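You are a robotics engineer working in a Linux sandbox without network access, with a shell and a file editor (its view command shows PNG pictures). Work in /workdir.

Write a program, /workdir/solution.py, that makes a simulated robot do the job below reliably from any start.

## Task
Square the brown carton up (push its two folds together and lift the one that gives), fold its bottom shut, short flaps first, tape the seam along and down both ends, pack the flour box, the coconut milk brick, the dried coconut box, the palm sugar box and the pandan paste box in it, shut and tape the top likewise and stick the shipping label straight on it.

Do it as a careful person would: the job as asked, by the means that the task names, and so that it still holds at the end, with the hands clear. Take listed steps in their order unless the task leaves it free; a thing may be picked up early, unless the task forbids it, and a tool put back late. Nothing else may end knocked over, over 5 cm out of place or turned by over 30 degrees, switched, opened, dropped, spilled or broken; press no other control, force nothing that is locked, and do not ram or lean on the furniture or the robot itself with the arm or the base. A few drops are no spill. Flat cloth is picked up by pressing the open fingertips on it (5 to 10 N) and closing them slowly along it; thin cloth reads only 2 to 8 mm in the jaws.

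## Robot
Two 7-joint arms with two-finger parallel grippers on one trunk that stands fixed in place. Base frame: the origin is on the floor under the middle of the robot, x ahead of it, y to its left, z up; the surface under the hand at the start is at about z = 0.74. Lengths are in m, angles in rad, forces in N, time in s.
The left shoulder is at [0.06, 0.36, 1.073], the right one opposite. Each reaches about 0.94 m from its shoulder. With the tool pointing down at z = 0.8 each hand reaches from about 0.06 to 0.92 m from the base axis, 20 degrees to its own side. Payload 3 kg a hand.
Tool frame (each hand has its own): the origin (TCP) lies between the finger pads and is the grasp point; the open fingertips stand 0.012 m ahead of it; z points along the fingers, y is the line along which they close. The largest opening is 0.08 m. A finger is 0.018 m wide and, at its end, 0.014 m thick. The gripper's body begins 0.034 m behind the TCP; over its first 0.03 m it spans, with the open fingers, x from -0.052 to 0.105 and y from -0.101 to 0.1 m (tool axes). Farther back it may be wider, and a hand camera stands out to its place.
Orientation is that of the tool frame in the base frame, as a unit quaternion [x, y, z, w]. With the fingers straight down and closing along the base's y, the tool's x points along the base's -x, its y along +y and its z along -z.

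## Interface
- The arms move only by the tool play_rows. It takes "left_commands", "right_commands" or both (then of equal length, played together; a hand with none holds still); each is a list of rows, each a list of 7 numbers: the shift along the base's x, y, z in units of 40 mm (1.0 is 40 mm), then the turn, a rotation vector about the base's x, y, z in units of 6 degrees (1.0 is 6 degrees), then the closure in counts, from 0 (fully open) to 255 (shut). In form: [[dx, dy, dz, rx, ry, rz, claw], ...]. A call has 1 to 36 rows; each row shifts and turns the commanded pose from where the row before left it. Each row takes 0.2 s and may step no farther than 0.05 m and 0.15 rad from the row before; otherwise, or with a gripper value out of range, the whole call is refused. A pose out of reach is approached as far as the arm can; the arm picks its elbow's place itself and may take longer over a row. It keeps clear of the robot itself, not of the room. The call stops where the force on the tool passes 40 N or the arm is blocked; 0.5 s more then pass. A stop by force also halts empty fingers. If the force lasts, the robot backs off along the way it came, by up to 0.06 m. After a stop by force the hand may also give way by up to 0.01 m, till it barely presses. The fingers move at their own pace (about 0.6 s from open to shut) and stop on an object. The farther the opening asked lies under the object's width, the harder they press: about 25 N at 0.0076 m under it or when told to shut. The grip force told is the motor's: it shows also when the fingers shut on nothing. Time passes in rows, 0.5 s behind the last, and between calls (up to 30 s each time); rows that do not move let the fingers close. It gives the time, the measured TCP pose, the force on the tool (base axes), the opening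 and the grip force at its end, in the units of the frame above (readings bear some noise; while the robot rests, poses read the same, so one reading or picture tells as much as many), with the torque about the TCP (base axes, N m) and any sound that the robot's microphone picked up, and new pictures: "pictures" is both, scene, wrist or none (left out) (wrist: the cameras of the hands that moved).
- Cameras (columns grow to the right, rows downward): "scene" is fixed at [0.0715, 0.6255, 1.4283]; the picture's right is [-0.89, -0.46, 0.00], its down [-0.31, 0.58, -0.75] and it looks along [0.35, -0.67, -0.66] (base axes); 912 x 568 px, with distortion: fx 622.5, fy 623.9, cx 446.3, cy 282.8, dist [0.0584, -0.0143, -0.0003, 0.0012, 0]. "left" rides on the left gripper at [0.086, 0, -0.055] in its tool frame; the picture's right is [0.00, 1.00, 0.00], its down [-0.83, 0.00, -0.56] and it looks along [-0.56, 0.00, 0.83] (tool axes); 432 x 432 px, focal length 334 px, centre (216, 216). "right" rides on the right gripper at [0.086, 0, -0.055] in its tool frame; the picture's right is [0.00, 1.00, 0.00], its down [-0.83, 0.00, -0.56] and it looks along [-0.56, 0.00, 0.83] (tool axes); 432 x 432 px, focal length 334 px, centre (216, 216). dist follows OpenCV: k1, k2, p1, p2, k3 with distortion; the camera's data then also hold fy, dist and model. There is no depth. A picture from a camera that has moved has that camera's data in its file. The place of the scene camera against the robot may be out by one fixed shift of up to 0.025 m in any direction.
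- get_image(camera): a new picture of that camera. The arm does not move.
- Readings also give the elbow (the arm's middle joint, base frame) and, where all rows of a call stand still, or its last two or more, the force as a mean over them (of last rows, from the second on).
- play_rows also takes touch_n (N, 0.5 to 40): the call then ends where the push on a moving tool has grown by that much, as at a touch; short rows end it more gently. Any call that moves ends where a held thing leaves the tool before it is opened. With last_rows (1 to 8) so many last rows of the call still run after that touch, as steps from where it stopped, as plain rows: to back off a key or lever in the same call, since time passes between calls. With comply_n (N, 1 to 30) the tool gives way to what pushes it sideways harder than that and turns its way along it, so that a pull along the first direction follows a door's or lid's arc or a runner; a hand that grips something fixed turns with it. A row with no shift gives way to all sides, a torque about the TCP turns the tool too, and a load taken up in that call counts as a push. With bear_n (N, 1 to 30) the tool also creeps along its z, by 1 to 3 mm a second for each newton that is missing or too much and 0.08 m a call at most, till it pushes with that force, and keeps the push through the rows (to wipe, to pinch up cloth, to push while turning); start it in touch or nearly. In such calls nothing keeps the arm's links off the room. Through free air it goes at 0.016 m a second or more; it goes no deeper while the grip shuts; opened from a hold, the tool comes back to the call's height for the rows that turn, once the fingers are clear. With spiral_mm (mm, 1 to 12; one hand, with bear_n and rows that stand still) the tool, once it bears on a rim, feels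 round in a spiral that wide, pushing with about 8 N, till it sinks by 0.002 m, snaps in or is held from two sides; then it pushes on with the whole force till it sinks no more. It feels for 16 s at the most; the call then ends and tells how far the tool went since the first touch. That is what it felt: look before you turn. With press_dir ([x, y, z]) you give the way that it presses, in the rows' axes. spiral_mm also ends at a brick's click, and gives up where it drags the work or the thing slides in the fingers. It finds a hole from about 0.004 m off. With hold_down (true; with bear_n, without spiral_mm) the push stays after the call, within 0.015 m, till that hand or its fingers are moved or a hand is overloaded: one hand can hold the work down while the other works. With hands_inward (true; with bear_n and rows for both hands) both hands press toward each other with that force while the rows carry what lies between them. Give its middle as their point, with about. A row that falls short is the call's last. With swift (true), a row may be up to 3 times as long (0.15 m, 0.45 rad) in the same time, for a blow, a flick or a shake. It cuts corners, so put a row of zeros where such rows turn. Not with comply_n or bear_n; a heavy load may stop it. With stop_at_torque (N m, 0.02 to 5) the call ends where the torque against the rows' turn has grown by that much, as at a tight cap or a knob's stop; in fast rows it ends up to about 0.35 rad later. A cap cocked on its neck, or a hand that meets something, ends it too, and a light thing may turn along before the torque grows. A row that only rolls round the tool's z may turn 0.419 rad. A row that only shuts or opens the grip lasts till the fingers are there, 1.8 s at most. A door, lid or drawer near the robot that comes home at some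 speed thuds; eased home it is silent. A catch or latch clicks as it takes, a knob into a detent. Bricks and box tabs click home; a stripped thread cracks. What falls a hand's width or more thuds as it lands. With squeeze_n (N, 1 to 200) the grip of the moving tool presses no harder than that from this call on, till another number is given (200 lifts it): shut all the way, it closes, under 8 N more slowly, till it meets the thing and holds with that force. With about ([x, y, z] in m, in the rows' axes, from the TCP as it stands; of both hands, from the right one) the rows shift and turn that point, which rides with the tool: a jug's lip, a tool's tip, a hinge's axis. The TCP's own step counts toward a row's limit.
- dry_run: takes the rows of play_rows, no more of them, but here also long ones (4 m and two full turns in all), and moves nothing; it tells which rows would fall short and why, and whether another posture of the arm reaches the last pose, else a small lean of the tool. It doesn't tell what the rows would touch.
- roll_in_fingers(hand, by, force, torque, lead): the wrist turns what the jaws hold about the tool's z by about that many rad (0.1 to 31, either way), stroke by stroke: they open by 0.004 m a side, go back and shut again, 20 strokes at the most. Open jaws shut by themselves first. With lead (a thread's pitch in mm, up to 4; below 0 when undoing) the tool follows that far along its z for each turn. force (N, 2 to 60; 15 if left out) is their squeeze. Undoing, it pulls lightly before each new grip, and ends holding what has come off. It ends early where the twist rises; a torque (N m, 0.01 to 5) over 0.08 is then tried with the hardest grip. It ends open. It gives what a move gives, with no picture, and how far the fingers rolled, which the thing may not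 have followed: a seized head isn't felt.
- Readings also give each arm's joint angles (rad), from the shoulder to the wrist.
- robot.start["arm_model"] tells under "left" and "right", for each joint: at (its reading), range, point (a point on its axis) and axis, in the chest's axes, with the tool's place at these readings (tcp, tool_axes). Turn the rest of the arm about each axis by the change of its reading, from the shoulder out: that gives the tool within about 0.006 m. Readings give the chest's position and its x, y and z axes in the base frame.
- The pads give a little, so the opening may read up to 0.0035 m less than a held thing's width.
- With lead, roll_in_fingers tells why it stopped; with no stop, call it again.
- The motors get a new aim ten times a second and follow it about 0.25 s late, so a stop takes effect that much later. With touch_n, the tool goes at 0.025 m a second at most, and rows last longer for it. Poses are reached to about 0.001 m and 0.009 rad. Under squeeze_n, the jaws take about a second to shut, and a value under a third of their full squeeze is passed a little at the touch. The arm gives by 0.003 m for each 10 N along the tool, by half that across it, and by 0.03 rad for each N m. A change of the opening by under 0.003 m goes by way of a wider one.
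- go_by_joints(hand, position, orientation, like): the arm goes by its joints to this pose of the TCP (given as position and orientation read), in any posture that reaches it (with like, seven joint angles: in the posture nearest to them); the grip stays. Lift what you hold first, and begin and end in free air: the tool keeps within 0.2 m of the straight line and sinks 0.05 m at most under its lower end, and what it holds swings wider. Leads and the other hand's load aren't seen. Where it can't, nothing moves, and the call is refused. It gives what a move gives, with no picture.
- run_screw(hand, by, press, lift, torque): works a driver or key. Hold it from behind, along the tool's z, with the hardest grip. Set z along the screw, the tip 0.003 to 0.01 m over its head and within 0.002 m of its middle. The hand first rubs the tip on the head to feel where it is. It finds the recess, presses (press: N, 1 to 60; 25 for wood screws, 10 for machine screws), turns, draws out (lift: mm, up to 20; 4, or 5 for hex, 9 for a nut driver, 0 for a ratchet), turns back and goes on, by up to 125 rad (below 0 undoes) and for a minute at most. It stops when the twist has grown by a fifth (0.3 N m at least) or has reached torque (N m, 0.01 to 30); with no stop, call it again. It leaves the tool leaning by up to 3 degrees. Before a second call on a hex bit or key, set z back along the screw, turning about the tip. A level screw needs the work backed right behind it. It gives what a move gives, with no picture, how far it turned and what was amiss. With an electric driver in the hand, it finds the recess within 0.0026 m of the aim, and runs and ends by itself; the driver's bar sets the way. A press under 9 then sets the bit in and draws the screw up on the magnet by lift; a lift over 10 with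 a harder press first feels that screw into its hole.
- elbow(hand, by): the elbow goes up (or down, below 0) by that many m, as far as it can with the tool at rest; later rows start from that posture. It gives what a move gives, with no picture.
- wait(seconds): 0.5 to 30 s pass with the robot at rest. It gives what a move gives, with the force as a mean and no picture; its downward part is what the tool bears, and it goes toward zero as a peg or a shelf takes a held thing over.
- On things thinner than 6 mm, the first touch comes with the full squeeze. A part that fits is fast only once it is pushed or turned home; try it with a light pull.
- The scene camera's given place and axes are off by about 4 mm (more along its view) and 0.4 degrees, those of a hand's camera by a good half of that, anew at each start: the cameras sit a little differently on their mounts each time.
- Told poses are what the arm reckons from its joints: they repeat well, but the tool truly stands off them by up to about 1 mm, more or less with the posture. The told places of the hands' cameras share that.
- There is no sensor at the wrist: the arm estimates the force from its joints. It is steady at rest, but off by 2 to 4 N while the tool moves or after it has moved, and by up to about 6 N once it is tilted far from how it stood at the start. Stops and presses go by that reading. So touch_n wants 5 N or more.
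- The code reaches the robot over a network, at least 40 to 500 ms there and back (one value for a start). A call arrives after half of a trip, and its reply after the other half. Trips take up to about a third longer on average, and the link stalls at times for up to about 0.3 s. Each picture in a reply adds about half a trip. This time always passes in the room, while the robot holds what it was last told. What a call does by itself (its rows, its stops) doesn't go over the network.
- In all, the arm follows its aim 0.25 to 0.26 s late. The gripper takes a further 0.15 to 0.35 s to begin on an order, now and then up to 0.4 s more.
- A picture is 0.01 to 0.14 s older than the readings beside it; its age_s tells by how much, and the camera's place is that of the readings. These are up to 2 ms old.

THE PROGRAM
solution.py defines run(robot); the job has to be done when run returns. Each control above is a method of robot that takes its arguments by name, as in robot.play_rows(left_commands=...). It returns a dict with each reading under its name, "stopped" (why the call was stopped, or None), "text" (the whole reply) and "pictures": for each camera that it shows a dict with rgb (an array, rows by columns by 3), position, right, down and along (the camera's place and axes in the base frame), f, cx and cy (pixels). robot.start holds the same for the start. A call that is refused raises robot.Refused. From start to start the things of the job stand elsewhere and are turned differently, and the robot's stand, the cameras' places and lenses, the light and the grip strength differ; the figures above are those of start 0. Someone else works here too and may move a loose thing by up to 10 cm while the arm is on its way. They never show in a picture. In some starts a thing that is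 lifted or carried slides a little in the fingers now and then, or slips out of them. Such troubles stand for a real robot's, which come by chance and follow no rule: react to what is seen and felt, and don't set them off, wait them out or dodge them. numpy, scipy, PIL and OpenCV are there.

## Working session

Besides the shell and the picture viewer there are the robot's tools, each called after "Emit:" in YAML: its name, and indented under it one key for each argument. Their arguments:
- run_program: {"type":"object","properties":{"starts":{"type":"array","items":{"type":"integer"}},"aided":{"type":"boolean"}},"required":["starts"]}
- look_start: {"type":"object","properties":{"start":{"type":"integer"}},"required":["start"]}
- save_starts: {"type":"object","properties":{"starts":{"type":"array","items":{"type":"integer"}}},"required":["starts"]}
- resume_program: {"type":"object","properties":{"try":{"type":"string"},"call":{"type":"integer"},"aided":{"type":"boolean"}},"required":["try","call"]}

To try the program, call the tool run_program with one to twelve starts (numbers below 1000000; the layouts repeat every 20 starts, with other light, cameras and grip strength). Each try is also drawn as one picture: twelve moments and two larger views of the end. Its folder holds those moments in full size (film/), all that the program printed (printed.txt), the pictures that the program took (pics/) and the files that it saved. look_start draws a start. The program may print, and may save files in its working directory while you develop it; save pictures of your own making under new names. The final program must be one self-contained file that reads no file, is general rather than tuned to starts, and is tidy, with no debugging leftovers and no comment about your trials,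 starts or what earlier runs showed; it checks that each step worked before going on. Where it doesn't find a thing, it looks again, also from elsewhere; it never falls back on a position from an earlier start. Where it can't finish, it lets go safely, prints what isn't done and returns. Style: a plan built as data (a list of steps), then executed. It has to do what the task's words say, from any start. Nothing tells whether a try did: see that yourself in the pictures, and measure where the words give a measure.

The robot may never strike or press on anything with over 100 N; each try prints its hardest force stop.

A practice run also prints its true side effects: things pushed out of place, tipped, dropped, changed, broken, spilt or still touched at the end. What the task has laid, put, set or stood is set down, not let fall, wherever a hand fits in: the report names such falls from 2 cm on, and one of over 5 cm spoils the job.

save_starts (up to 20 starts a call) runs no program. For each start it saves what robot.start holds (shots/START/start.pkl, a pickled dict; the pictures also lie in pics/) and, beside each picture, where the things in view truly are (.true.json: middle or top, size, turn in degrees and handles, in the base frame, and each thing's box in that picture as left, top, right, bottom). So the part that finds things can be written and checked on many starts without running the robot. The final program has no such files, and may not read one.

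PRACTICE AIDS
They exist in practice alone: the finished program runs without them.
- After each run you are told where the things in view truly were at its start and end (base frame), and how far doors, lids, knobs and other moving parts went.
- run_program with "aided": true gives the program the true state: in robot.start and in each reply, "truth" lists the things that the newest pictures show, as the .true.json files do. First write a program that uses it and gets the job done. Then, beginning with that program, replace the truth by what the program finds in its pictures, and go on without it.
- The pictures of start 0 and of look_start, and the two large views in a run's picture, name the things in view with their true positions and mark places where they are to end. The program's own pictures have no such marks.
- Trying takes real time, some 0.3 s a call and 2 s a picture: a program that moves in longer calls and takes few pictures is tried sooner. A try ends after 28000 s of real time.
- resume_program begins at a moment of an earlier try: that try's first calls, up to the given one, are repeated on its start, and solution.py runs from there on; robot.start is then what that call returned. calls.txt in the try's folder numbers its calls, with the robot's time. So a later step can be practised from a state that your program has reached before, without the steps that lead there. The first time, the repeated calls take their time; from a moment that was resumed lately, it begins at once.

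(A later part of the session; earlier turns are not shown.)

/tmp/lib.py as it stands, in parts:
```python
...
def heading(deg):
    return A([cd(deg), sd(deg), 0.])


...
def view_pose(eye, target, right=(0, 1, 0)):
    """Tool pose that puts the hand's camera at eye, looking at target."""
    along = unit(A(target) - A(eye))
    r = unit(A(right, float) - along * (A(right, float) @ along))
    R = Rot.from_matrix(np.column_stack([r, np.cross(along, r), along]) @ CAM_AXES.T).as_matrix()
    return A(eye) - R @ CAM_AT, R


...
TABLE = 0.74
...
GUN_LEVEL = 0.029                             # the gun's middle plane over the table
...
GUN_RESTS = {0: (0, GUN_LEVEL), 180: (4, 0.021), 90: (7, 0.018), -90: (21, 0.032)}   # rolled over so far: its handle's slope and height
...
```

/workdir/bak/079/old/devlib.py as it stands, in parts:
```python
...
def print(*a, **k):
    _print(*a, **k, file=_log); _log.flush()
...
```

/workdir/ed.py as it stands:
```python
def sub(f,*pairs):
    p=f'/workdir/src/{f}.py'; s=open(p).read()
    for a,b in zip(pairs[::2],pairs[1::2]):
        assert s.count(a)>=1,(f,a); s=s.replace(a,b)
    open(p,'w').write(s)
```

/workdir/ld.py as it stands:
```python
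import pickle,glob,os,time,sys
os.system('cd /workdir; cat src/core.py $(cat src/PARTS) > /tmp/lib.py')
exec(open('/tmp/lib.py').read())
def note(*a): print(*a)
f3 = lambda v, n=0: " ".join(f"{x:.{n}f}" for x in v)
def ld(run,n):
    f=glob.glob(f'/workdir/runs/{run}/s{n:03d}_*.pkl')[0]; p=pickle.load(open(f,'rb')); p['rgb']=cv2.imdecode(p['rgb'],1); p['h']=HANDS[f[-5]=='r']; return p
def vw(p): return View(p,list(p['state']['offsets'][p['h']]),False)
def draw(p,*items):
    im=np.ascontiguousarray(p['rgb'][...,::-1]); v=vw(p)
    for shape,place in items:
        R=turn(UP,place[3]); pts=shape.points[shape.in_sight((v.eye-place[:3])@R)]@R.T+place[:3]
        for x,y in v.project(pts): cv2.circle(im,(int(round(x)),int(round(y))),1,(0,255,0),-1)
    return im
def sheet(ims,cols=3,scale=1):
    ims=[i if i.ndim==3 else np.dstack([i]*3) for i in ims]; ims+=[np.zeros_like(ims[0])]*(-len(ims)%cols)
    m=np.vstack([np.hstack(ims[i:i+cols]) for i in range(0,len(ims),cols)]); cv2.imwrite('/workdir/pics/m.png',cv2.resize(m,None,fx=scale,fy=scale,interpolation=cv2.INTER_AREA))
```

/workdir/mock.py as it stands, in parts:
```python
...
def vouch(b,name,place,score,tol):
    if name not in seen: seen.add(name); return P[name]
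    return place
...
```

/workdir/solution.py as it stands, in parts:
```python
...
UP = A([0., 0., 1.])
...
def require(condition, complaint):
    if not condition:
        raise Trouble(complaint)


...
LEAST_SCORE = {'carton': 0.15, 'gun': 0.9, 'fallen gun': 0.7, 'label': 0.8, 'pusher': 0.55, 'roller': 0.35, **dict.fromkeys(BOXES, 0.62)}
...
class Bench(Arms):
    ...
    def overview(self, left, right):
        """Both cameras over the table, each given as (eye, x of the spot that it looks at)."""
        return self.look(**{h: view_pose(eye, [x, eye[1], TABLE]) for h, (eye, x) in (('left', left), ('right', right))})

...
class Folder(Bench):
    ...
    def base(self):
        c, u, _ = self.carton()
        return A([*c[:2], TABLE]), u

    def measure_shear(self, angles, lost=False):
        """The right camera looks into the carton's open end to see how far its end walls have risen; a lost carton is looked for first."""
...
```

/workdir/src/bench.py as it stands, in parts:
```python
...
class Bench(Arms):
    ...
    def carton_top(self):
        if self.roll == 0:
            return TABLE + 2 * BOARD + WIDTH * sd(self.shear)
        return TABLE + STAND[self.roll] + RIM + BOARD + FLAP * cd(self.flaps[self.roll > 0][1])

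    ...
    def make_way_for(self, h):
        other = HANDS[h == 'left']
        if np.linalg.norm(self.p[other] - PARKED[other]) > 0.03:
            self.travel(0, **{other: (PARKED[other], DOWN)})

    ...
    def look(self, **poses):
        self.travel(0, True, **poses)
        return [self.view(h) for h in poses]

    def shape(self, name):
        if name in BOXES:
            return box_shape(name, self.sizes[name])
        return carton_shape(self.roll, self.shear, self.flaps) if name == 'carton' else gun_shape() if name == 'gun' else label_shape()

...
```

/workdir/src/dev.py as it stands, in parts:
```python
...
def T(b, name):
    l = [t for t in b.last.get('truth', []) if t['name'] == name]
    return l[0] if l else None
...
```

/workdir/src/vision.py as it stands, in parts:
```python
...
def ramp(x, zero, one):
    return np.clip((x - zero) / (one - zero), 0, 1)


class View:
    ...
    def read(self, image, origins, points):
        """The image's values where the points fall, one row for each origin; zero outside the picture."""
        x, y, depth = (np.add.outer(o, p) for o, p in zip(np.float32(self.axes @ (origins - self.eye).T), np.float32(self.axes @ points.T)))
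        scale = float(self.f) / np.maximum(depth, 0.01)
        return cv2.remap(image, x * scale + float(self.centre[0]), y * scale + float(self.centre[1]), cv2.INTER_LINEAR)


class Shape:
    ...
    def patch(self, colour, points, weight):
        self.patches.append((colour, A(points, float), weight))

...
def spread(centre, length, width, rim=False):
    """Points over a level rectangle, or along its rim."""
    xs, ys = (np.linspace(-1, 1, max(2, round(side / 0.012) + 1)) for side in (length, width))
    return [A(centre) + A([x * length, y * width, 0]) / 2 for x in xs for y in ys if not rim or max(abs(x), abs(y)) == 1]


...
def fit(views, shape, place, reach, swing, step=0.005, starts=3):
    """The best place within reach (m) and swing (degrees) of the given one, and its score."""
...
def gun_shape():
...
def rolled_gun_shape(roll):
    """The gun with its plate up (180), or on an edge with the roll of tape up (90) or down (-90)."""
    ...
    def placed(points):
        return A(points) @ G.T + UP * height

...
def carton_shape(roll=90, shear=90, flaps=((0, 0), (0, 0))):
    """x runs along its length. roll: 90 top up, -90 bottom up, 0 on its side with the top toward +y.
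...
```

```bash
cd /workdir; for s in 48 30 36 21; do echo == $s; tail -n +11 runs/080_start$s/log.txt | grep -v -E "STOPPED.*as was asked|gun in hand" | sed -E "s/\|L [^|]*//; s/\{'name': 'red tape gun', //; s/'size': [^]]*\], //; s/'foot_top_z': [^]]*\], //" | cut -c1-150 | head -$([ $s = 21 ] && echo 70 || ([ $s = 36 ] && echo 30 || echo 12)); done; python3 - <<'EOF'
exec(open('/workdir/ld.py').read())
shapes={r:(rolled_gun_shape(r) if r else gun_shape()) for r in GUN_RESTS}
ims=[draw(ld('080_start38',n)) for n in (6,8,9)]+[draw(ld('080_start107',n)) for n in (9,10,11)]
sheet(ims,3,0.8)
EOF
```

```text
== 48
   shear 2 0.47 0.23 0.26 0.23 0.16 0.16 0.12 0.14 0.11
   carton 0.47 @ 582 -100 -90 err -0.6 -0.1 -0.3  bW=178 rW=2 (s6)
   shear 2 0.59 0.32 0.26 0.15 0.18 0.21 0.15 0.19 0.21 0.12 0.16 0.15 0.15 0.17 0.14 0.13 0.11 0.13 0.12 0.11 0.08 0.10 0.06
   carton 0.59 @ 582 -100 -90 err -0.6 0.3 -0.1  bW=178 lW=2 rW=2 (s7)
30 drop #11 t=24 real=36
   gun 1.40 @ 520 -559 10 err -2.8 -0.4 0.3 z 29 (s8)
  [gun gripped] #20 |R 551 -554 771 F -1 -1 2 w22
   rolls 0: 0.32 | 180: 0.59 | 90: 0.24 | -90: 0.22 176
   gun 0.59 @ 413 -568 54 err -4.4 -1.4 0.5 z 27 (s12)
   rolls 0: 0.32 | 180: 0.57 | 90: 0.23 | -90: 0.20 176
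   gun 0.57 @ 410 -565 51 err -7.2 2.2 -1.6 z 27 (s14)
   rolls 0: 0.33 | 180: 0.58 | 90: 0.23 | -90: 0.22 176
== 30
30 drop #6 t=8 real=19
   gun 1.49 @ 407 -496 17 err 0.9 -0.3 0.2 z 29 (s5)
  [gun gripped] #15 |R 437 -488 771 F -0 1 -1 w22
   rolls 0: 0.36 | 180: 0.61 | 90: 0.24 | -90: 0.19 176
   gun 0.61 @ 273 -551 54 err -5.0 2.3 -1.2 z 27 (s9)
   rolls 0: 0.36 | 180: 0.59 | 90: 0.24 | -90: 0.20 176
   gun 0.59 @ 276 -554 56 err -2.0 -0.5 0.8 z 27 (s11)
   rolls 0: 0.36 | 180: 0.59 | 90: 0.24 | -90: 0.20 176
   gun 0.59 @ 276 -553 56 err -2.2 -0.1 0.8 z 27 (s16)
   rolls 0: 0.36 | 180: 0.61 | 90: 0.24 | -90: 0.20 176
   gun 0.61 @ 273 -550 54 err -5.4 2.7 -1.4 z 27 (s18)
TROUBLE ['take_gun:1294', 'fetch_gun:1280', 'find_fallen_gun:1235'] the fallen gun is not to be seen
== 36
   shear 2 0.41 0.24 0.23 0.25 0.15 0.17 0.14 0.15 0.11
   carton 0.41 @ 437 -102 -92 err -0.3 -1.6 -0.3  bW=178 rW=2 (s6)
   shear 2 0.55 0.31 0.24 0.19 0.16 0.20 0.19 0.16 0.16 0.16 0.15 0.15 0.14 0.11 0.16 0.15 0.14 0.13 0.09 0.06 0.12 0.06 0.06
   carton 0.55 @ 437 -100 -92 err -0.3 -0.4 -0.0  bW=178 lW=2 rW=2 (s7)
30 drop #11 t=23 real=35
   gun 1.38 @ 362 -517 9 err -2.1 0.1 0.2 z 29 (s8)
  [gun gripped] #20 |R 392 -512 771 F -1 0 0 w22
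   rolls 0: 0.45 | 180: 0.41 | 90: 0.80 | -90: 1.06 90
   gun 1.06 @ 383 -636 42 err 0.6 -0.4 -0.0 z 49 (s12)
   butt -90 0 15 353 -663 757
  [butt gripped] #46 |R 354 -662 757 F -1 2 1 w34 thud
  [hanging] #47 |R 354 -662 1159 F -2 1 -4 w34
      'centre': [0.37, -0.647, 1.023], 'yaw': 41.0, 'tilt': 90, 'handles': [[0.36, -0.655, 1.117]]}
STOPPED stopped in row 29 (right hand): the held thing left the tool; the commanded pose is now the measured one
TROUBLE ['take_gun:1294', 'fetch_gun:1284', 'lay_gun_out:1265', 'path:170'] stopped in row 29 (right hand): the held thing left the tool; the commande
  [trouble] #49 |R 583 -486 1059 F -1 2 1 w18
   rolls 0: 1.25 | 180: 0.36 | 90: 0.49 | -90: 0.44 0
   gun 1.25 @ 354 -600 16 err -2.4 -0.4 0.1 z 29 (s17)
   butt 0 0 15 313 -612 769
  [butt gripped] #69 |R 312 -612 769 F -1 2 2 w22
  [hanging] #70 |R 313 -612 1159 F 1 2 -3 w22
      'centre': [0.326, -0.59, 1.019], 'yaw': 15.0, 'tilt': 81, 'handles': [[0.316, -0.611, 1.111]]}
  [above] #72 |R 590 -517 1059 F 0 1 -3 w22
      'centre': [0.611, -0.499, 0.915], 'yaw': 0.0, 'tilt': 79, 'handles': [[0.594, -0.516, 1.007]]}
  [stood 299] #74 |R 590 -518 1037 F -2 2 -1 w22
  [laid] #76 |R 326 -545 773 F -1 -0 6 w22 j4:0.11
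   rolls 0: 1.33 | 180: 0.30 | 90: 0.58 | -90: 0.51 0
   gun 1.33 @ 377 -546 0 err -1.9 0.0 0.0 z 29 (s23)
   gun 1.36 @ 376 -546 0 err -2.9 0.4 0.0 z 29 (s24)
  [gun gripped] #93 |R 407 -546 771 F -0 0 5 w22
== 21
   shear 2 0.35 0.15 0.17 0.15 0.11 0.11 0.12 0.11 0.07
   carton 0.35 @ 395 -27 -77 err 1.5 1.2 -0.4  bW=178 lW=2 (s6)
   shear 2 0.44 0.28 0.25 0.20 0.17 0.18 0.16 0.18 0.18 0.16 0.13 0.14 0.15 0.13 0.13 0.13 0.14 0.07 0.08 0.10 0.09 0.14 0.14
   carton 0.44 @ 394 -25 -77 err 1.1 2.8 -0.3  bW=178 lW=2 (s7)
30 drop #11 t=24 real=34
   gun 1.45 @ 368 -418 11 err -0.3 1.0 0.1 z 29 (s8)
  [gun gripped] #20 |R 398 -413 770 F 1 1 0 w22
   rolls 0: 1.27 | 180: 0.37 | 90: 0.42 | -90: 0.49 1
   gun 1.27 @ 488 -735 62 err 1.9 0.2 1.8 z 30 (s12)
   butt 0 0 15 468 -772 769
  [butt gripped] #46 |R 468 -772 769 F -1 2 -0 w22 thud thud
  [hanging] #47 |R 468 -771 1159 F -0 1 -5 w22
      'centre': [0.464, -0.742, 1.023], 'yaw': 61.0, 'tilt': 80, 'handles': [[0.471, -0.764, 1.115]]}
  [above] #50 |R 596 -417 1058 F 0 1 -4 w22
      'centre': [0.618, -0.399, 0.918], 'yaw': -1.0, 'tilt': 81, 'handles': [[0.603, -0.417, 1.01]]}
  [stood 296] #52 |R 595 -417 1034 F -0 1 -1 w22
  [laid] #54 |R 380 -440 772 F -1 2 4 w22
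   rolls 0: 1.51 | 180: 0.27 | 90: 0.65 | -90: 0.62 0
   gun 1.51 @ 428 -440 -0 err 0.2 1.1 -0.2 z 29 (s18)
   gun 1.46 @ 428 -440 0 err -0.2 1.1 0.2 z 29 (s19)
  [gun gripped] #71 |R 458 -440 771 F 1 1 0 w22 j6:0.08
31 drop #74 t=205 real=245
   rolls 0: 0.39 | 180: 0.56 | 90: 0.15 | -90: 0.21 174
   gun 0.56 @ 263 -407 42 err -1.4 0.2 -0.1 z 29 (s23)
   rolls 0: 0.39 | 180: 0.56 | 90: 0.17 | -90: 0.21 174
   gun 0.56 @ 263 -407 42 err -1.4 0.2 -0.1 z 29 (s25)
   rolls 0: 0.39 | 180: 0.55 | 90: 0.16 | -90: 0.21 174
   gun 0.55 @ 263 -407 42 err -1.4 -0.2 0.0 z 29 (s30)
   rolls 0: 0.38 | 180: 0.55 | 90: 0.16 | -90: 0.20 174
   gun 0.55 @ 263 -407 42 err -1.4 0.2 -0.1 z 29 (s32)
TROUBLE ['put_gun_back:1313', 'take_gun:1294', 'fetch_gun:1280', 'find_fallen_gun:1235'] the fallen gun is not to be seen
  [trouble] #115 |R 406 -342 990 F -0 1 0 w80 thud
   rolls 0: 0.38 | 180: 0.57 | 90: 0.16 | -90: 0.21 174
   gun 0.57 @ 263 -407 42 err -1.3 -0.0 0.0 z 29 (s36)
   rolls 0: 0.39 | 180: 0.55 | 90: 0.17 | -90: 0.21 174
   gun 0.55 @ 263 -407 42 err -1.3 -0.0 0.0 z 29 (s38)
   rolls 0: 0.39 | 180: 0.55 | 90: 0.15 | -90: 0.21 174
   gun 0.55 @ 263 -407 42 err -1.5 -0.3 0.0 z 29 (s43)
   rolls 0: 0.39 | 180: 0.54 | 90: 0.17 | -90: 0.22 174
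   gun 0.54 @ 263 -407 42 err -1.5 0.1 -0.1 z 29 (s45)
TROUBLE ['put_gun_back:1313', 'take_gun:1294', 'fetch_gun:1280', 'find_fallen_gun:1235'] the fallen gun is not to be seen
  [trouble] #149 |R 405 -344 990 F -0 2 -1 w80
   rolls 0: 0.38 | 180: 0.58 | 90: 0.18 | -90: 0.22 174
   gun 0.58 @ 262 -407 42 err -1.7 -0.0 0.0 z 29 (s49)
   rolls 0: 0.39 | 180: 0.55 | 90: 0.17 | -90: 0.21 174
   gun 0.55 @ 263 -407 42 err -1.3 -0.0 0.0 z 29 (s51)
   rolls 0: 0.39 | 180: 0.55 | 90: 0.14 | -90: 0.21 174
   gun 0.55 @ 263 -407 42 err -1.5 -0.3 -0.1 z 29 (s56)
WATCHDOG [180] 600.9215581417084
```

View /workdir/pics/m.png

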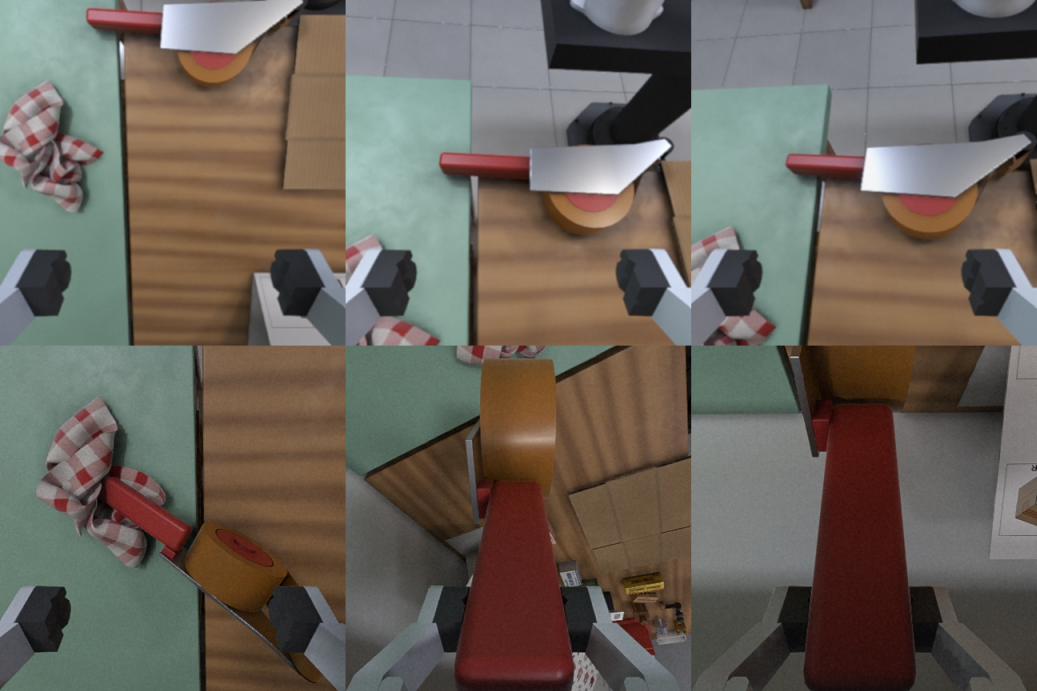

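```bash
cd /workdir; python3 - <<'EOF'
from ed import sub
sub('vision', """        shape.patch('brown', placed(spread((0.11, 0.014, -GUN_LEVEL), 0.09, 0.04)), -0.25)
""", """        shape.patch('grey', placed(spread((0.11, 0.014, -GUN_LEVEL), 0.09, 0.04) + spread((0.18, -0.003, -GUN_LEVEL), 0.04, 0.02)), 0.4)
""", """        shape.patch('label', placed(spread((0.18, -0.003, -GUN_LEVEL), 0.04, 0.02)), 0.15)
""", "", """            'warmth': red + yellow, 'light': light, 'red': scarlet * (1 - printed), 'orange': ramp(red, 0.05, 0.15) * ramp(yellow, 0.1, 0.25), 'brown': 1 - grey, 'wood': wood}""",
"""            'red': scarlet * (1 - printed), 'orange': ramp(red, 0.05, 0.15) * ramp(yellow, 0.1, 0.25),
            'warmth': red + yellow, 'light': light, 'grey': grey, 'brown': 1 - grey, 'wood': wood}""")
sub('tape', """        def look(ys, target=None):
            targets = [[x + 0.1, y, TABLE] if target is None else target for y in ys]
            return [self.look(right=view_pose([x, y, 1.2 if target is None else 1.09], spot))[0] for y, spot in zip(ys, targets)]

        def match(views, place, *scope):
            return [(*fit(views, shape, place, *scope), roll) for roll, shape in shapes.items()]

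        self.make_way_for('right')
        for ys in ((-0.55, -0.2), (-0.75, -0.4, 0)):
            place = max((found for view, y in zip(look(ys), ys) for found in match([view], [x + 0.08, y, TABLE, 0], 0.26, 180, 0.01)), key=lambda f: f[1])[0]
            for _ in range(2):
                middle = place[:3] + heading(place[3]) * 0.04
                found = match(look((middle[1] - 0.05, middle[1] + 0.05), middle), place, 0.08, 180, 0.007)
                place, score, roll = max(found, key=lambda f: f[1])
                note('   rolls', ' | '.join(f'{r}: {s:.2f}' for _, s, r in found), (T(self, 'red tape gun') or {}).get('tilt')); vouch(self, 'gun', place, score, 0.008)  #dev
""", """        def look(y, z, target):
            return self.look(right=view_pose([x, y, z], target))[0]

        def match(views, place, reach, step):
            return max(((*fit(views, shape, place, reach, 180, step), roll) for roll, shape in shapes.items()), key=lambda f: f[1])

        self.make_way_for('right')
        for ys in ((-0.55, -0.2), (-0.75, -0.4, 0)):
            place = max((match([look(y, 1.2, [x + 0.07, y, TABLE])], [x + 0.07, y, TABLE, 0], 0.26, 0.01) for y in ys), key=lambda f: f[1])[0]
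            for _ in range(2):
                middle = place[:3] + heading(place[3]) * 0.04
                views = [look(middle[1] + aside, max(1.09, self.carton_top() + 0.14), middle) for aside in (-0.05, 0.05)]
                place, score, roll = match(views, place, 0.08, 0.007)
                note('   roll', roll, (T(self, 'red tape gun') or {}).get('tilt')); vouch(self, 'gun', place, score, 0.008)  #dev
""")
EOF
cat > /tmp/g3.py <<'EOF'
exec(open('/workdir/ld.py').read())
shapes={r:(rolled_gun_shape(r) if r else gun_shape()) for r in GUN_RESTS}
import multiprocessing as mp
def job(a):
    run,n=a
    ps=[ld(run,k) for k in (n-1,n)]; vs=[vw(p) for p in ps]; t=[t for p in ps for t in p['truth'] if 'gun' in t['name']]
    v=vs[1]; k=(v.eye[2]-TABLE)/-v.axes[2][2]; c=v.eye+v.axes[2]*k
    f={r:fit(vs,s,[*c[:2],TABLE,0],0.08,180,0.007) for r,s in shapes.items()}
    return f"{run} {n} {t and (t[0]['handles'][0],t[0]['yaw'],t[0]['tilt'])} "+' | '.join(f"{r}: {s:.2f} {f3(pl[:2]*1000)} {pl[3]:.0f}" for r,(pl,s) in f.items())
import re
last=[int(x) for x in re.findall(r'gun 0\.\d\d .*\(s(\d+)\)',open('runs/080_start36/log.txt').read())][-4:]
for o in mp.Pool(8).map(job,[('080_start38',9),('080_start38',16),('080_start48',12),('080_start30',9),('080_start21',23),('080_start21',56),('080_start107',9),('080_start44',12),('080_start107',20),('080_start35',20)]+[('080_start36',n) for n in last]): print(o)
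vs=[vw(ld('079_start21',k)) for k in (10,11)]
for a in (2,*range(20,91,10)):
    pl,s=fit(vs,carton_shape(0,a),[0.393,-0.026,TABLE,-77],0.14,20,0.008); print(a,f3(pl[:2]*1000),round(pl[3]),round(s,2),end=' | ')
EOF
python3 /tmp/g3.py
```

```text
080_start38 9 ([0.405, -0.618, 0.761], 85.0, 176) 0: 0.33 414 -620 68 | 180: 0.89 401 -614 85 | 90: 0.32 456 -517 -92 | -90: 0.40 460 -511 -88
080_start38 16 ([0.405, -0.618, 0.761], 85.0, 176) 0: 0.28 411 -620 67 | 180: 0.86 401 -619 86 | 90: 0.24 402 -613 -88 | -90: 0.27 408 -613 -83
080_start48 12 ([0.417, -0.567, 0.76], 53.0, 176) 0: 0.33 437 -589 44 | 180: 0.86 413 -568 54 | 90: 0.24 511 -520 52 | -90: 0.28 517 -518 -131
080_start30 9 ([0.278, -0.553, 0.761], 55.0, 176) 0: 0.36 275 -551 31 | 180: 0.87 273 -551 54 | 90: 0.26 380 -501 56 | -90: 0.28 379 -495 -129
080_start21 23 ([0.264, -0.407, 0.765], 42.0, 174) 0: 0.39 269 -415 23 | 180: 0.83 263 -407 42 | 90: 0.23 369 -381 41 | -90: 0.25 372 -379 -146
080_start21 56 ([0.264, -0.407, 0.765], 42.0, 174) 0: 0.39 268 -414 23 | 180: 0.82 263 -407 42 | 90: 0.24 369 -381 41 | -90: 0.26 373 -380 -135
080_start107 9 ([0.523, -0.66, 0.773], 62.0, 90) 0: 0.57 523 -663 53 | 180: 0.68 531 -652 -123 | 90: 0.66 532 -649 60 | -90: 0.87 529 -652 63
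080_start44 12 ([0.545, -0.672, 0.772], 65.0, 90) 0: 0.52 540 -670 63 | 180: 0.71 543 -664 -117 | 90: 0.99 544 -668 64 | -90: 1.10 542 -669 64
080_start107 20 ([0.658, -0.65, 0.769], 51.0, 0) 0: 1.09 658 -651 53 | 180: 0.59 767 -539 -54 | 90: 0.49 733 -541 -159 | -90: 0.59 734 -533 -167
080_start35 20 ([0.461, -0.613, 0.77], 24.0, 0) 0: 1.29 459 -612 25 | 180: 0.82 468 -607 -156 | 90: 0.55 463 -612 24 | -90: 0.60 464 -607 24
080_start36 45 [] 0: 0.22 174 -396 -90 | 180: 0.55 246 -482 174 | 90: 0.16 191 -401 -85 | -90: 0.19 202 -396 -79
080_start36 47 [] 0: 0.22 174 -316 -90 | 180: 0.58 168 -331 -88 | 90: 0.24 126 -432 -155 | -90: 0.19 202 -390 -78
080_start36 52 [] 0: 0.18 567 -53 -15 | 180: 0.55 587 8 4 | 90: 0.15 633 38 12 | -90: 0.11 715 -39 -6
080_start36 54 [] 0: 0.16 664 52 -88 | 180: 0.55 588 21 -1 | 90: 0.15 627 48 8 | -90: 0.13 638 51 6
2 531 -86 -79 0.13 | 20 393 -141 -87 0.08 | 30 408 -114 -77 0.13 | 40 448 -105 -77 0.13 | 50 407 -87 -78 0.12 | 60 497 -95 -78 0.13 | 70 414 -130 -78 0.15 | 80 414 -157 -78 0.1 | 90 417 21 -89 0.07 | 
```

```bash
cd /workdir; ls; ls src; wc -l src/*; mkdir -p bak/080; cp -r src/* bak/080/; cat mk.sh fin.sh
```

```text
__pycache__
bak
bk.py
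ce
cl
ed.py
ends.py
exp
fin.sh
final.py
geo.py
kin.py
layouts.pk
ld.py
lg
lg2
lg3
lg4
lg5
lgs
mk.sh
mk20
mksum.py
mock.py
mont.py
pics
pm.py
reach.py
rooms.py
rp.py
runs
shots
solution.py
src
st.py
start0
tb
tools.py
vt.py
vt1.py
vt2.py
vt3.py
vt4.py
PARTS
bench.py
carton.py
consts.py
core.py
dev.py
head.py
label.py
old
pack.py
plan.py
tape.py
vision.py
      1 src/PARTS
    251 src/bench.py
    284 src/carton.py
     17 src/consts.py
    208 src/core.py
     94 src/dev.py
      6 src/head.py
    140 src/label.py
      0 src/old
    334 src/pack.py
     54 src/plan.py
    297 src/tape.py
    304 src/vision.py
   1990 total
#!/bin/bash
cd /workdir; (cat src/core.py src/dev.py $(cat src/PARTS); for x in "$@"; do if [ -f "$x" ]; then cat $x; else echo "$x"; fi; done) > solution.py
#!/bin/bash
cd /workdir; (cat src/head.py src/core.py $(cat src/PARTS)) | grep -v '#dev$' > solution.py; cp solution.py final.pywc: src/old: Is a directory
```

```bash
cd /workdir; grep -n "def measure_shear" -A60 src/*.py | head -150; grep -n "def push_folds_together" -A90 src/*.py
```

```text
src/carton.py:63:    def measure_shear(self, angles, lost=False):
src/carton.py-64-        """The right camera looks into the carton's open end to see how far its end walls have risen; a lost carton is looked for first."""
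src/carton.py-65-        def match(views, angles, *scope):
src/carton.py-66-            found = [(*fit(views, carton_shape(0, a), self.places['carton'], *scope), a) for a in angles]
src/carton.py-67-            self.places['carton'], score, self.shear = max(found, key=lambda f: f[1] + 0.03 * (f[2] == 90))
src/carton.py-68-            note('   shear', self.shear, ' '.join(f'{f[1]:.2f}' for f in found))  #dev
src/carton.py-69-            self.places['carton'] = vouch(self, 'carton', self.places['carton'], score, 0.004)  #dev
src/carton.py-70-            return score
src/carton.py-71-
src/carton.py-72-        if lost:
src/carton.py-73-            x, y = self.places['carton'][:2]
src/carton.py-74-            match(self.overview(([self.front + 0.08, y + 0.2, 1.24], x), ([self.front + 0.08, y - 0.18, 1.24], x)), (2, *range(20, 91, 10)), 0.14, 20, 0.008)
src/carton.py-75-        c, u = self.base()
src/carton.py-76-        target = c + u * 0.07 + UP * 0.07
src/carton.py-77-        score = match(self.look(right=view_pose(target + np.cross(u, UP) * 0.2 + UP * 0.27, target, -u)), angles, 0.02, 5, 0.005, 1)
src/carton.py-78-        if score < 0.22 and not lost:
src/carton.py-79-            return self.measure_shear(sorted({*angles, *range(2, 91, 4)}), True)
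src/carton.py-80-        require(score > LEAST_SCORE['carton'], 'the carton is not to be seen from close by')
src/carton.py-81-
src/carton.py-82-    def push_folds_together(self):
src/carton.py-83-        """Pushes the folds together, lifts the right one and swings the end walls past upright."""
src/carton.py-84-        if self.troubled:
src/carton.py-85-            self.measure_shear(range(2, 91, 4), True)
src/carton.py-86-            if self.shear > 20:
src/carton.py-87-                return
src/carton.py-88-        for _ in range(3):
src/carton.py-89-            c, u = self.base()
src/carton.py-90-            if self.match_carton(self.look(**{h: (c + u * (0.085 + s * 0.16) + UP * 0.25, tool(-UP, s * u)) for h, s in SIDES})) < 0.03:
src/carton.py-91-                break
src/carton.py-92-        c, u = self.base()
src/carton.py-93-        z = u * sd(8) - UP * cd(8)
src/carton.py-94-        beside = {'left': c - u * (LENGTH / 2 + 0.013) + UP * 0.003, 'right': c + u * (LENGTH / 2 + WIDTH + 0.015) + UP * 0.005}
src/carton.py-95-
src/carton.py-96-        def hands(inward, up, clearing=0.):
src/carton.py-97-            return {h: (beside[h] - s * u * inward - u * clearing * (s < 0) + UP * up - z * TIP, tool(z, s * u), 110) for h, s in SIDES}
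src/carton.py-98-
src/carton.py-99-        self.both([hands(0.02, 0.1), hands(0.02, 0.03)])
src/carton.py-100-        self.both([hands(0.02, 0.015), hands(0, 0.015, 0.008), hands(0, 0.012), hands(0, 0)], step=0.004, hold=1)
src/carton.py-101-        show(self, 'beside')  #dev
src/carton.py-102-        require(self.by('right', -u * 0.03, step=0.002, touch_n=7), 'the folds were not where they were seen')
src/carton.py-103-        fold = self.p['right'] + self.R['right'] @ A([-0.009, 0, 0.006]) - u * 0.003
src/carton.py-104-        show(self, 'touch')  #dev
src/carton.py-105-        self.by('right', -u * 0.005, step=0.002)
src/carton.py-106-        self.by('right', UP * 0.012, step=0.003)
src/carton.py-107-        for _ in range(4):
src/carton.py-108-            missing = FOLD_FORCE + 5 * self.troubled - self.inward_force(u)
src/carton.py-109-            if missing < 2:
src/carton.py-110-                break
src/carton.py-111-            self.by('right', -u * min(missing * 0.0008, 0.012), step=0.002, hold=2)
src/carton.py-112-        show(self, 'given')  #dev
src/carton.py-113-        require(missing < FOLD_FORCE / 3, 'the folds are not between the hands')
src/carton.py-114-
src/carton.py-115-        def swing(a, shift, most):
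src/carton.py-116-            lean = np.interp(a, [10, 60, 120], [-8, -5, 0])
src/carton.py-117-            Ra = tool(-u * sd(lean) - UP * cd(lean), u)
src/carton.py-118-            contact = A([-0.009, 0, np.interp(most, [75, 103], [0.006, -0.008])])
src/carton.py-119-            at = fold + u * (shift + WIDTH * (cd(a) - cd(2))) + UP * WIDTH * (sd(a) - sd(2))
src/carton.py-120-            return {'left': left_stop(c + u * shift, u, a), 'right': (at - Ra @ contact, Ra)}
src/carton.py-121-
src/carton.py-122-        self.both([swing(a, np.interp(a, [61, 91], [0, SQUARING_SHIFT]), a) for a in range(13, 107, 3)], hold=1)
src/carton.py-123-        show(self, 'risen')  #dev
src/carton.py:82:    def push_folds_together(self):
src/carton.py-83-        """Pushes the folds together, lifts the right one and swings the end walls past upright."""
src/carton.py-84-        if self.troubled:
src/carton.py-85-            self.measure_shear(range(2, 91, 4), True)
src/carton.py-86-            if self.shear > 20:
src/carton.py-87-                return
src/carton.py-88-        for _ in range(3):
src/carton.py-89-            c, u = self.base()
src/carton.py-90-            if self.match_carton(self.look(**{h: (c + u * (0.085 + s * 0.16) + UP * 0.25, tool(-UP, s * u)) for h, s in SIDES})) < 0.03:
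src/carton.py-91-                break
src/carton.py-92-        c, u = self.base()
src/carton.py-93-        z = u * sd(8) - UP * cd(8)
src/carton.py-94-        beside = {'left': c - u * (LENGTH / 2 + 0.013) + UP * 0.003, 'right': c + u * (LENGTH / 2 + WIDTH + 0.015) + UP * 0.005}
src/carton.py-95-
src/carton.py-96-        def hands(inward, up, clearing=0.):
src/carton.py-97-            return {h: (beside[h] - s * u * inward - u * clearing * (s < 0) + UP * up - z * TIP, tool(z, s * u), 110) for h, s in SIDES}
src/carton.py-98-
src/carton.py-99-        self.both([hands(0.02, 0.1), hands(0.02, 0.03)])
src/carton.py-100-        self.both([hands(0.02, 0.015), hands(0, 0.015, 0.008), hands(0, 0.012), hands(0, 0)], step=0.004, hold=1)
src/carton.py-101-        show(self, 'beside')  #dev
src/carton.py-102-        require(self.by('right', -u * 0.03, step=0.002, touch_n=7), 'the folds were not where they were seen')
src/carton.py-103-        fold = self.p['right'] + self.R['right'] @ A([-0.009, 0, 0.006]) - u * 0.003
src/carton.py-104-        show(self, 'touch')  #dev
src/carton.py-105-        self.by('right', -u * 0.005, step=0.002)
src/carton.py-106-        self.by('right', UP * 0.012, step=0.003)
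src/carton.py-107-        for _ in range(4):
src/carton.py-108-            missing = FOLD_FORCE + 5 * self.troubled - self.inward_force(u)
src/carton.py-109-            if missing < 2:
src/carton.py-110-                break
src/carton.py-111-            self.by('right', -u * min(missing * 0.0008, 0.012), step=0.002, hold=2)
src/carton.py-112-        show(self, 'given')  #dev
src/carton.py-113-        require(missing < FOLD_FORCE / 3, 'the folds are not between the hands')
src/carton.py-114-
src/carton.py-115-        def swing(a, shift, most):
src/carton.py-116-            lean = np.interp(a, [10, 60, 120], [-8, -5, 0])
src/carton.py-117-            Ra = tool(-u * sd(lean) - UP * cd(lean), u)
src/carton.py-118-            contact = A([-0.009, 0, np.interp(most, [75, 103], [0.006, -0.008])])
src/carton.py-119-            at = fold + u * (shift + WIDTH * (cd(a) - cd(2))) + UP * WIDTH * (sd(a) - sd(2))
src/carton.py-120-            return {'left': left_stop(c + u * shift, u, a), 'right': (at - Ra @ contact, Ra)}
src/carton.py-121-
src/carton.py-122-        self.both([swing(a, np.interp(a, [61, 91], [0, SQUARING_SHIFT]), a) for a in range(13, 107, 3)], hold=1)
src/carton.py-123-        show(self, 'risen')  #dev
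src/carton.py-124-        self.places['carton'], self.shear = self.places['carton'] + [*(u * SQUARING_SHIFT), 0], 55
src/carton.py-125-        self.wait(20)
src/carton.py-126-        self.both([swing(a, SQUARING_SHIFT, 106) for a in range(103, 38, -3)])
src/carton.py-127-        self.by('right', u * 0.03 + UP * 0.07)
src/carton.py-128-        self.measure_shear([2, 15, *range(30, 80, 4)])
src/carton.py-129-        require(self.shear > 20, 'the carton has stayed flat')
src/carton.py-130-
src/carton.py-131-    def set_square(self):
src/carton.py-132-        """Takes the raised fold between the fingertips and bends the creases well past square, so that they stay."""
src/carton.py-133-        c, u = self.base()
src/carton.py-134-
src/carton.py-135-        def swing(start, end, lift, with_stop):
src/carton.py-136-            angles = list(np.linspace(start, end, int(abs(end - start) / 3) + 2)[1:])
src/carton.py-137-            while angles:
src/carton.py-138-                try:
src/carton.py-139-                    return self.path(right=[vee(c, u, a, 0, lift(a)) for a in angles],
src/carton.py-140-                                     left=[left_stop(c, u, a) for a in angles] if with_stop else None)
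src/carton.py-141-                except Slipped:                       # the fold shifts between the fingertips, which do not grip it
src/carton.py-142-                    angles = angles[1 + int(np.argmin([np.linalg.norm(vee(c, u, a)[0] - self.p['right']) for a in angles])):]
src/carton.py-143-
src/carton.py-144-        if self.troubled:
src/carton.py-145-            self.measure_shear(range(22, 91, 4), True)
src/carton.py-146-            c, u = self.base()
src/carton.py-147-        stop, R = left_stop(c, u, self.shear)
src/carton.py-148-        if np.linalg.norm(self.p['left'] - stop) > 0.04:
src/carton.py-149-            self.travel(110, left=(stop - u * 0.02 + UP * 0.05, R))
src/carton.py-150-        self.path(left=[(stop, R)], right=[vee(c, u, self.shear, 0.1, 0.04), vee(c, u, self.shear, 0.05)], step=0.03)
src/carton.py-151-        self.go('right', *vee(c, u, self.shear, 0.002), step=0.01)
src/carton.py-152-        show(self, 'vee')  #dev
src/carton.py-153-        swing(self.shear, 108, lambda a: np.interp(a, [96, 108], [0.002, 0]), True)
src/carton.py-154-        show(self, '112')  #dev
src/carton.py-155-        self.by('left', -u * 0.02 + UP * 0.03, step=0.01)
src/carton.py-156-        self.path(left=[(self.p['left'] - u * 0.03 + UP * 0.12, None), (c - u * 0.18 + UP * 0.3 + [0.03, 0, 0], tool(-UP, -u))])
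src/carton.py-157-        swing(108, 133, lambda a: 0, False)
src/carton.py-158-        show(self, '133')  #dev
src/carton.py-159-        self.wait(30)
src/carton.py-160-        swing(133, 82, lambda a: np.interp(a, [85, 105], [0.012, 0]), False)
src/carton.py-161-        self.go('right', *vee(c, u, 82, 0.06, 0.012))
src/carton.py-162-        self.measure_shear([*range(50, 86, 5), 90])
src/carton.py-163-        require(self.shear >= 85, 'the carton does not stay square')
src/carton.py-164-        self.shear = 90
src/carton.py-165-
src/carton.py-166-    def free_spot(self, yaw, roll, hands, nearest, merit):
src/carton.py-167-        """The handiest spot for the carton that leaves room for it and for hands at these poses, given about the origin."""
src/carton.py-168-        deep = WIDTH + 2 * BOARD if roll else 2 * (RIM + FLAP)
src/carton.py-169-        floor = UP * (TABLE + 0.003), LENGTH + 2 * BOARD, deep
src/carton.py-170-        footprint = A(spread(*floor, rim=True) + spread(*floor)[::5]) @ turn(UP, yaw).T
src/carton.py-171-        hulls = np.vstack([hand_hull(pose, CLAMP_OPENING) for pose in hands])
src/carton.py-172-        nearest = max(nearest, self.front + 0.115)
```

```bash
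cd /workdir; python3 - <<'EOF'
from ed import sub
sub('carton', '''        if lost:
            x, y = self.places['carton'][:2]
            match(self.overview(([self.front + 0.08, y + 0.2, 1.24], x), ([self.front + 0.08, y - 0.18, 1.24], x)), (2, *range(20, 91, 10)), 0.14, 20, 0.008)
        c, u = self.base()
        target = c + u * 0.07 + UP * 0.07
        score = match(self.look(right=view_pose(target + np.cross(u, UP) * 0.2 + UP * 0.27, target, -u)), angles, 0.02, 5, 0.005, 1)
        if score < 0.22 and not lost:
            return self.measure_shear(sorted({*angles, *range(2, 91, 4)}), True)
        require(score > LEAST_SCORE['carton'], 'the carton is not to be seen from close by')
''', '''        believed = self.places['carton']
        if lost:
            x, y = believed[:2]
            match(self.overview(([self.front + 0.08, y + 0.2, 1.24], x), ([self.front + 0.08, y - 0.18, 1.24], x)), (2, *range(20, 91, 7)), 0.14, 20, 0.008)
        c, u = self.base()
        target = c + u * 0.07 + UP * 0.07
        views = self.look(right=view_pose(target + np.cross(u, UP) * 0.2 + UP * 0.27, target, -u))
        score = match(views, angles, 0.035 if lost else 0.02, 5, 0.005, 1)
        if score < 0.22:
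            if not lost or score < LEAST_SCORE['carton']:
                self.places['carton'] = believed
            if not lost:
                return self.measure_shear(sorted({*angles, *range(2, 91, 4)}), True)
        require(score > LEAST_SCORE['carton'], 'the carton is not to be seen from close by')
''')
EOF
grep -n "LEAST_SCORE =" src/*.py; ./mk.sh "TRUST=1; LIMIT[:]=[900,2700]"; python3 -c "import ast;ast.parse(open('solution.py').read())"; timeout 100 ./mk20 1 5 2>&1 | tail -8
```

```text
src/bench.py:10:LEAST_SCORE = {'carton': 0.15, 'gun': 0.9, 'fallen gun': 0.7, 'label': 0.8, 'pusher': 0.55, 'roller': 0.35, **dict.fromkeys(BOXES, 0.62)}
1 l push_fold things @1001,979 5:11 
1 r push_fold things @979,981 1:12 
14 l close_on things @1550 1:4 
16 r shove_cle shelf @1599 5:10 
17 l close_on things @1553 1:15 5:15 
21 l move_cart j6 @1104 1:162 
23 l stick_lab j4 @1883 1:10 
23 l take_labe j6 @1829,1831,1834 1:27 
```

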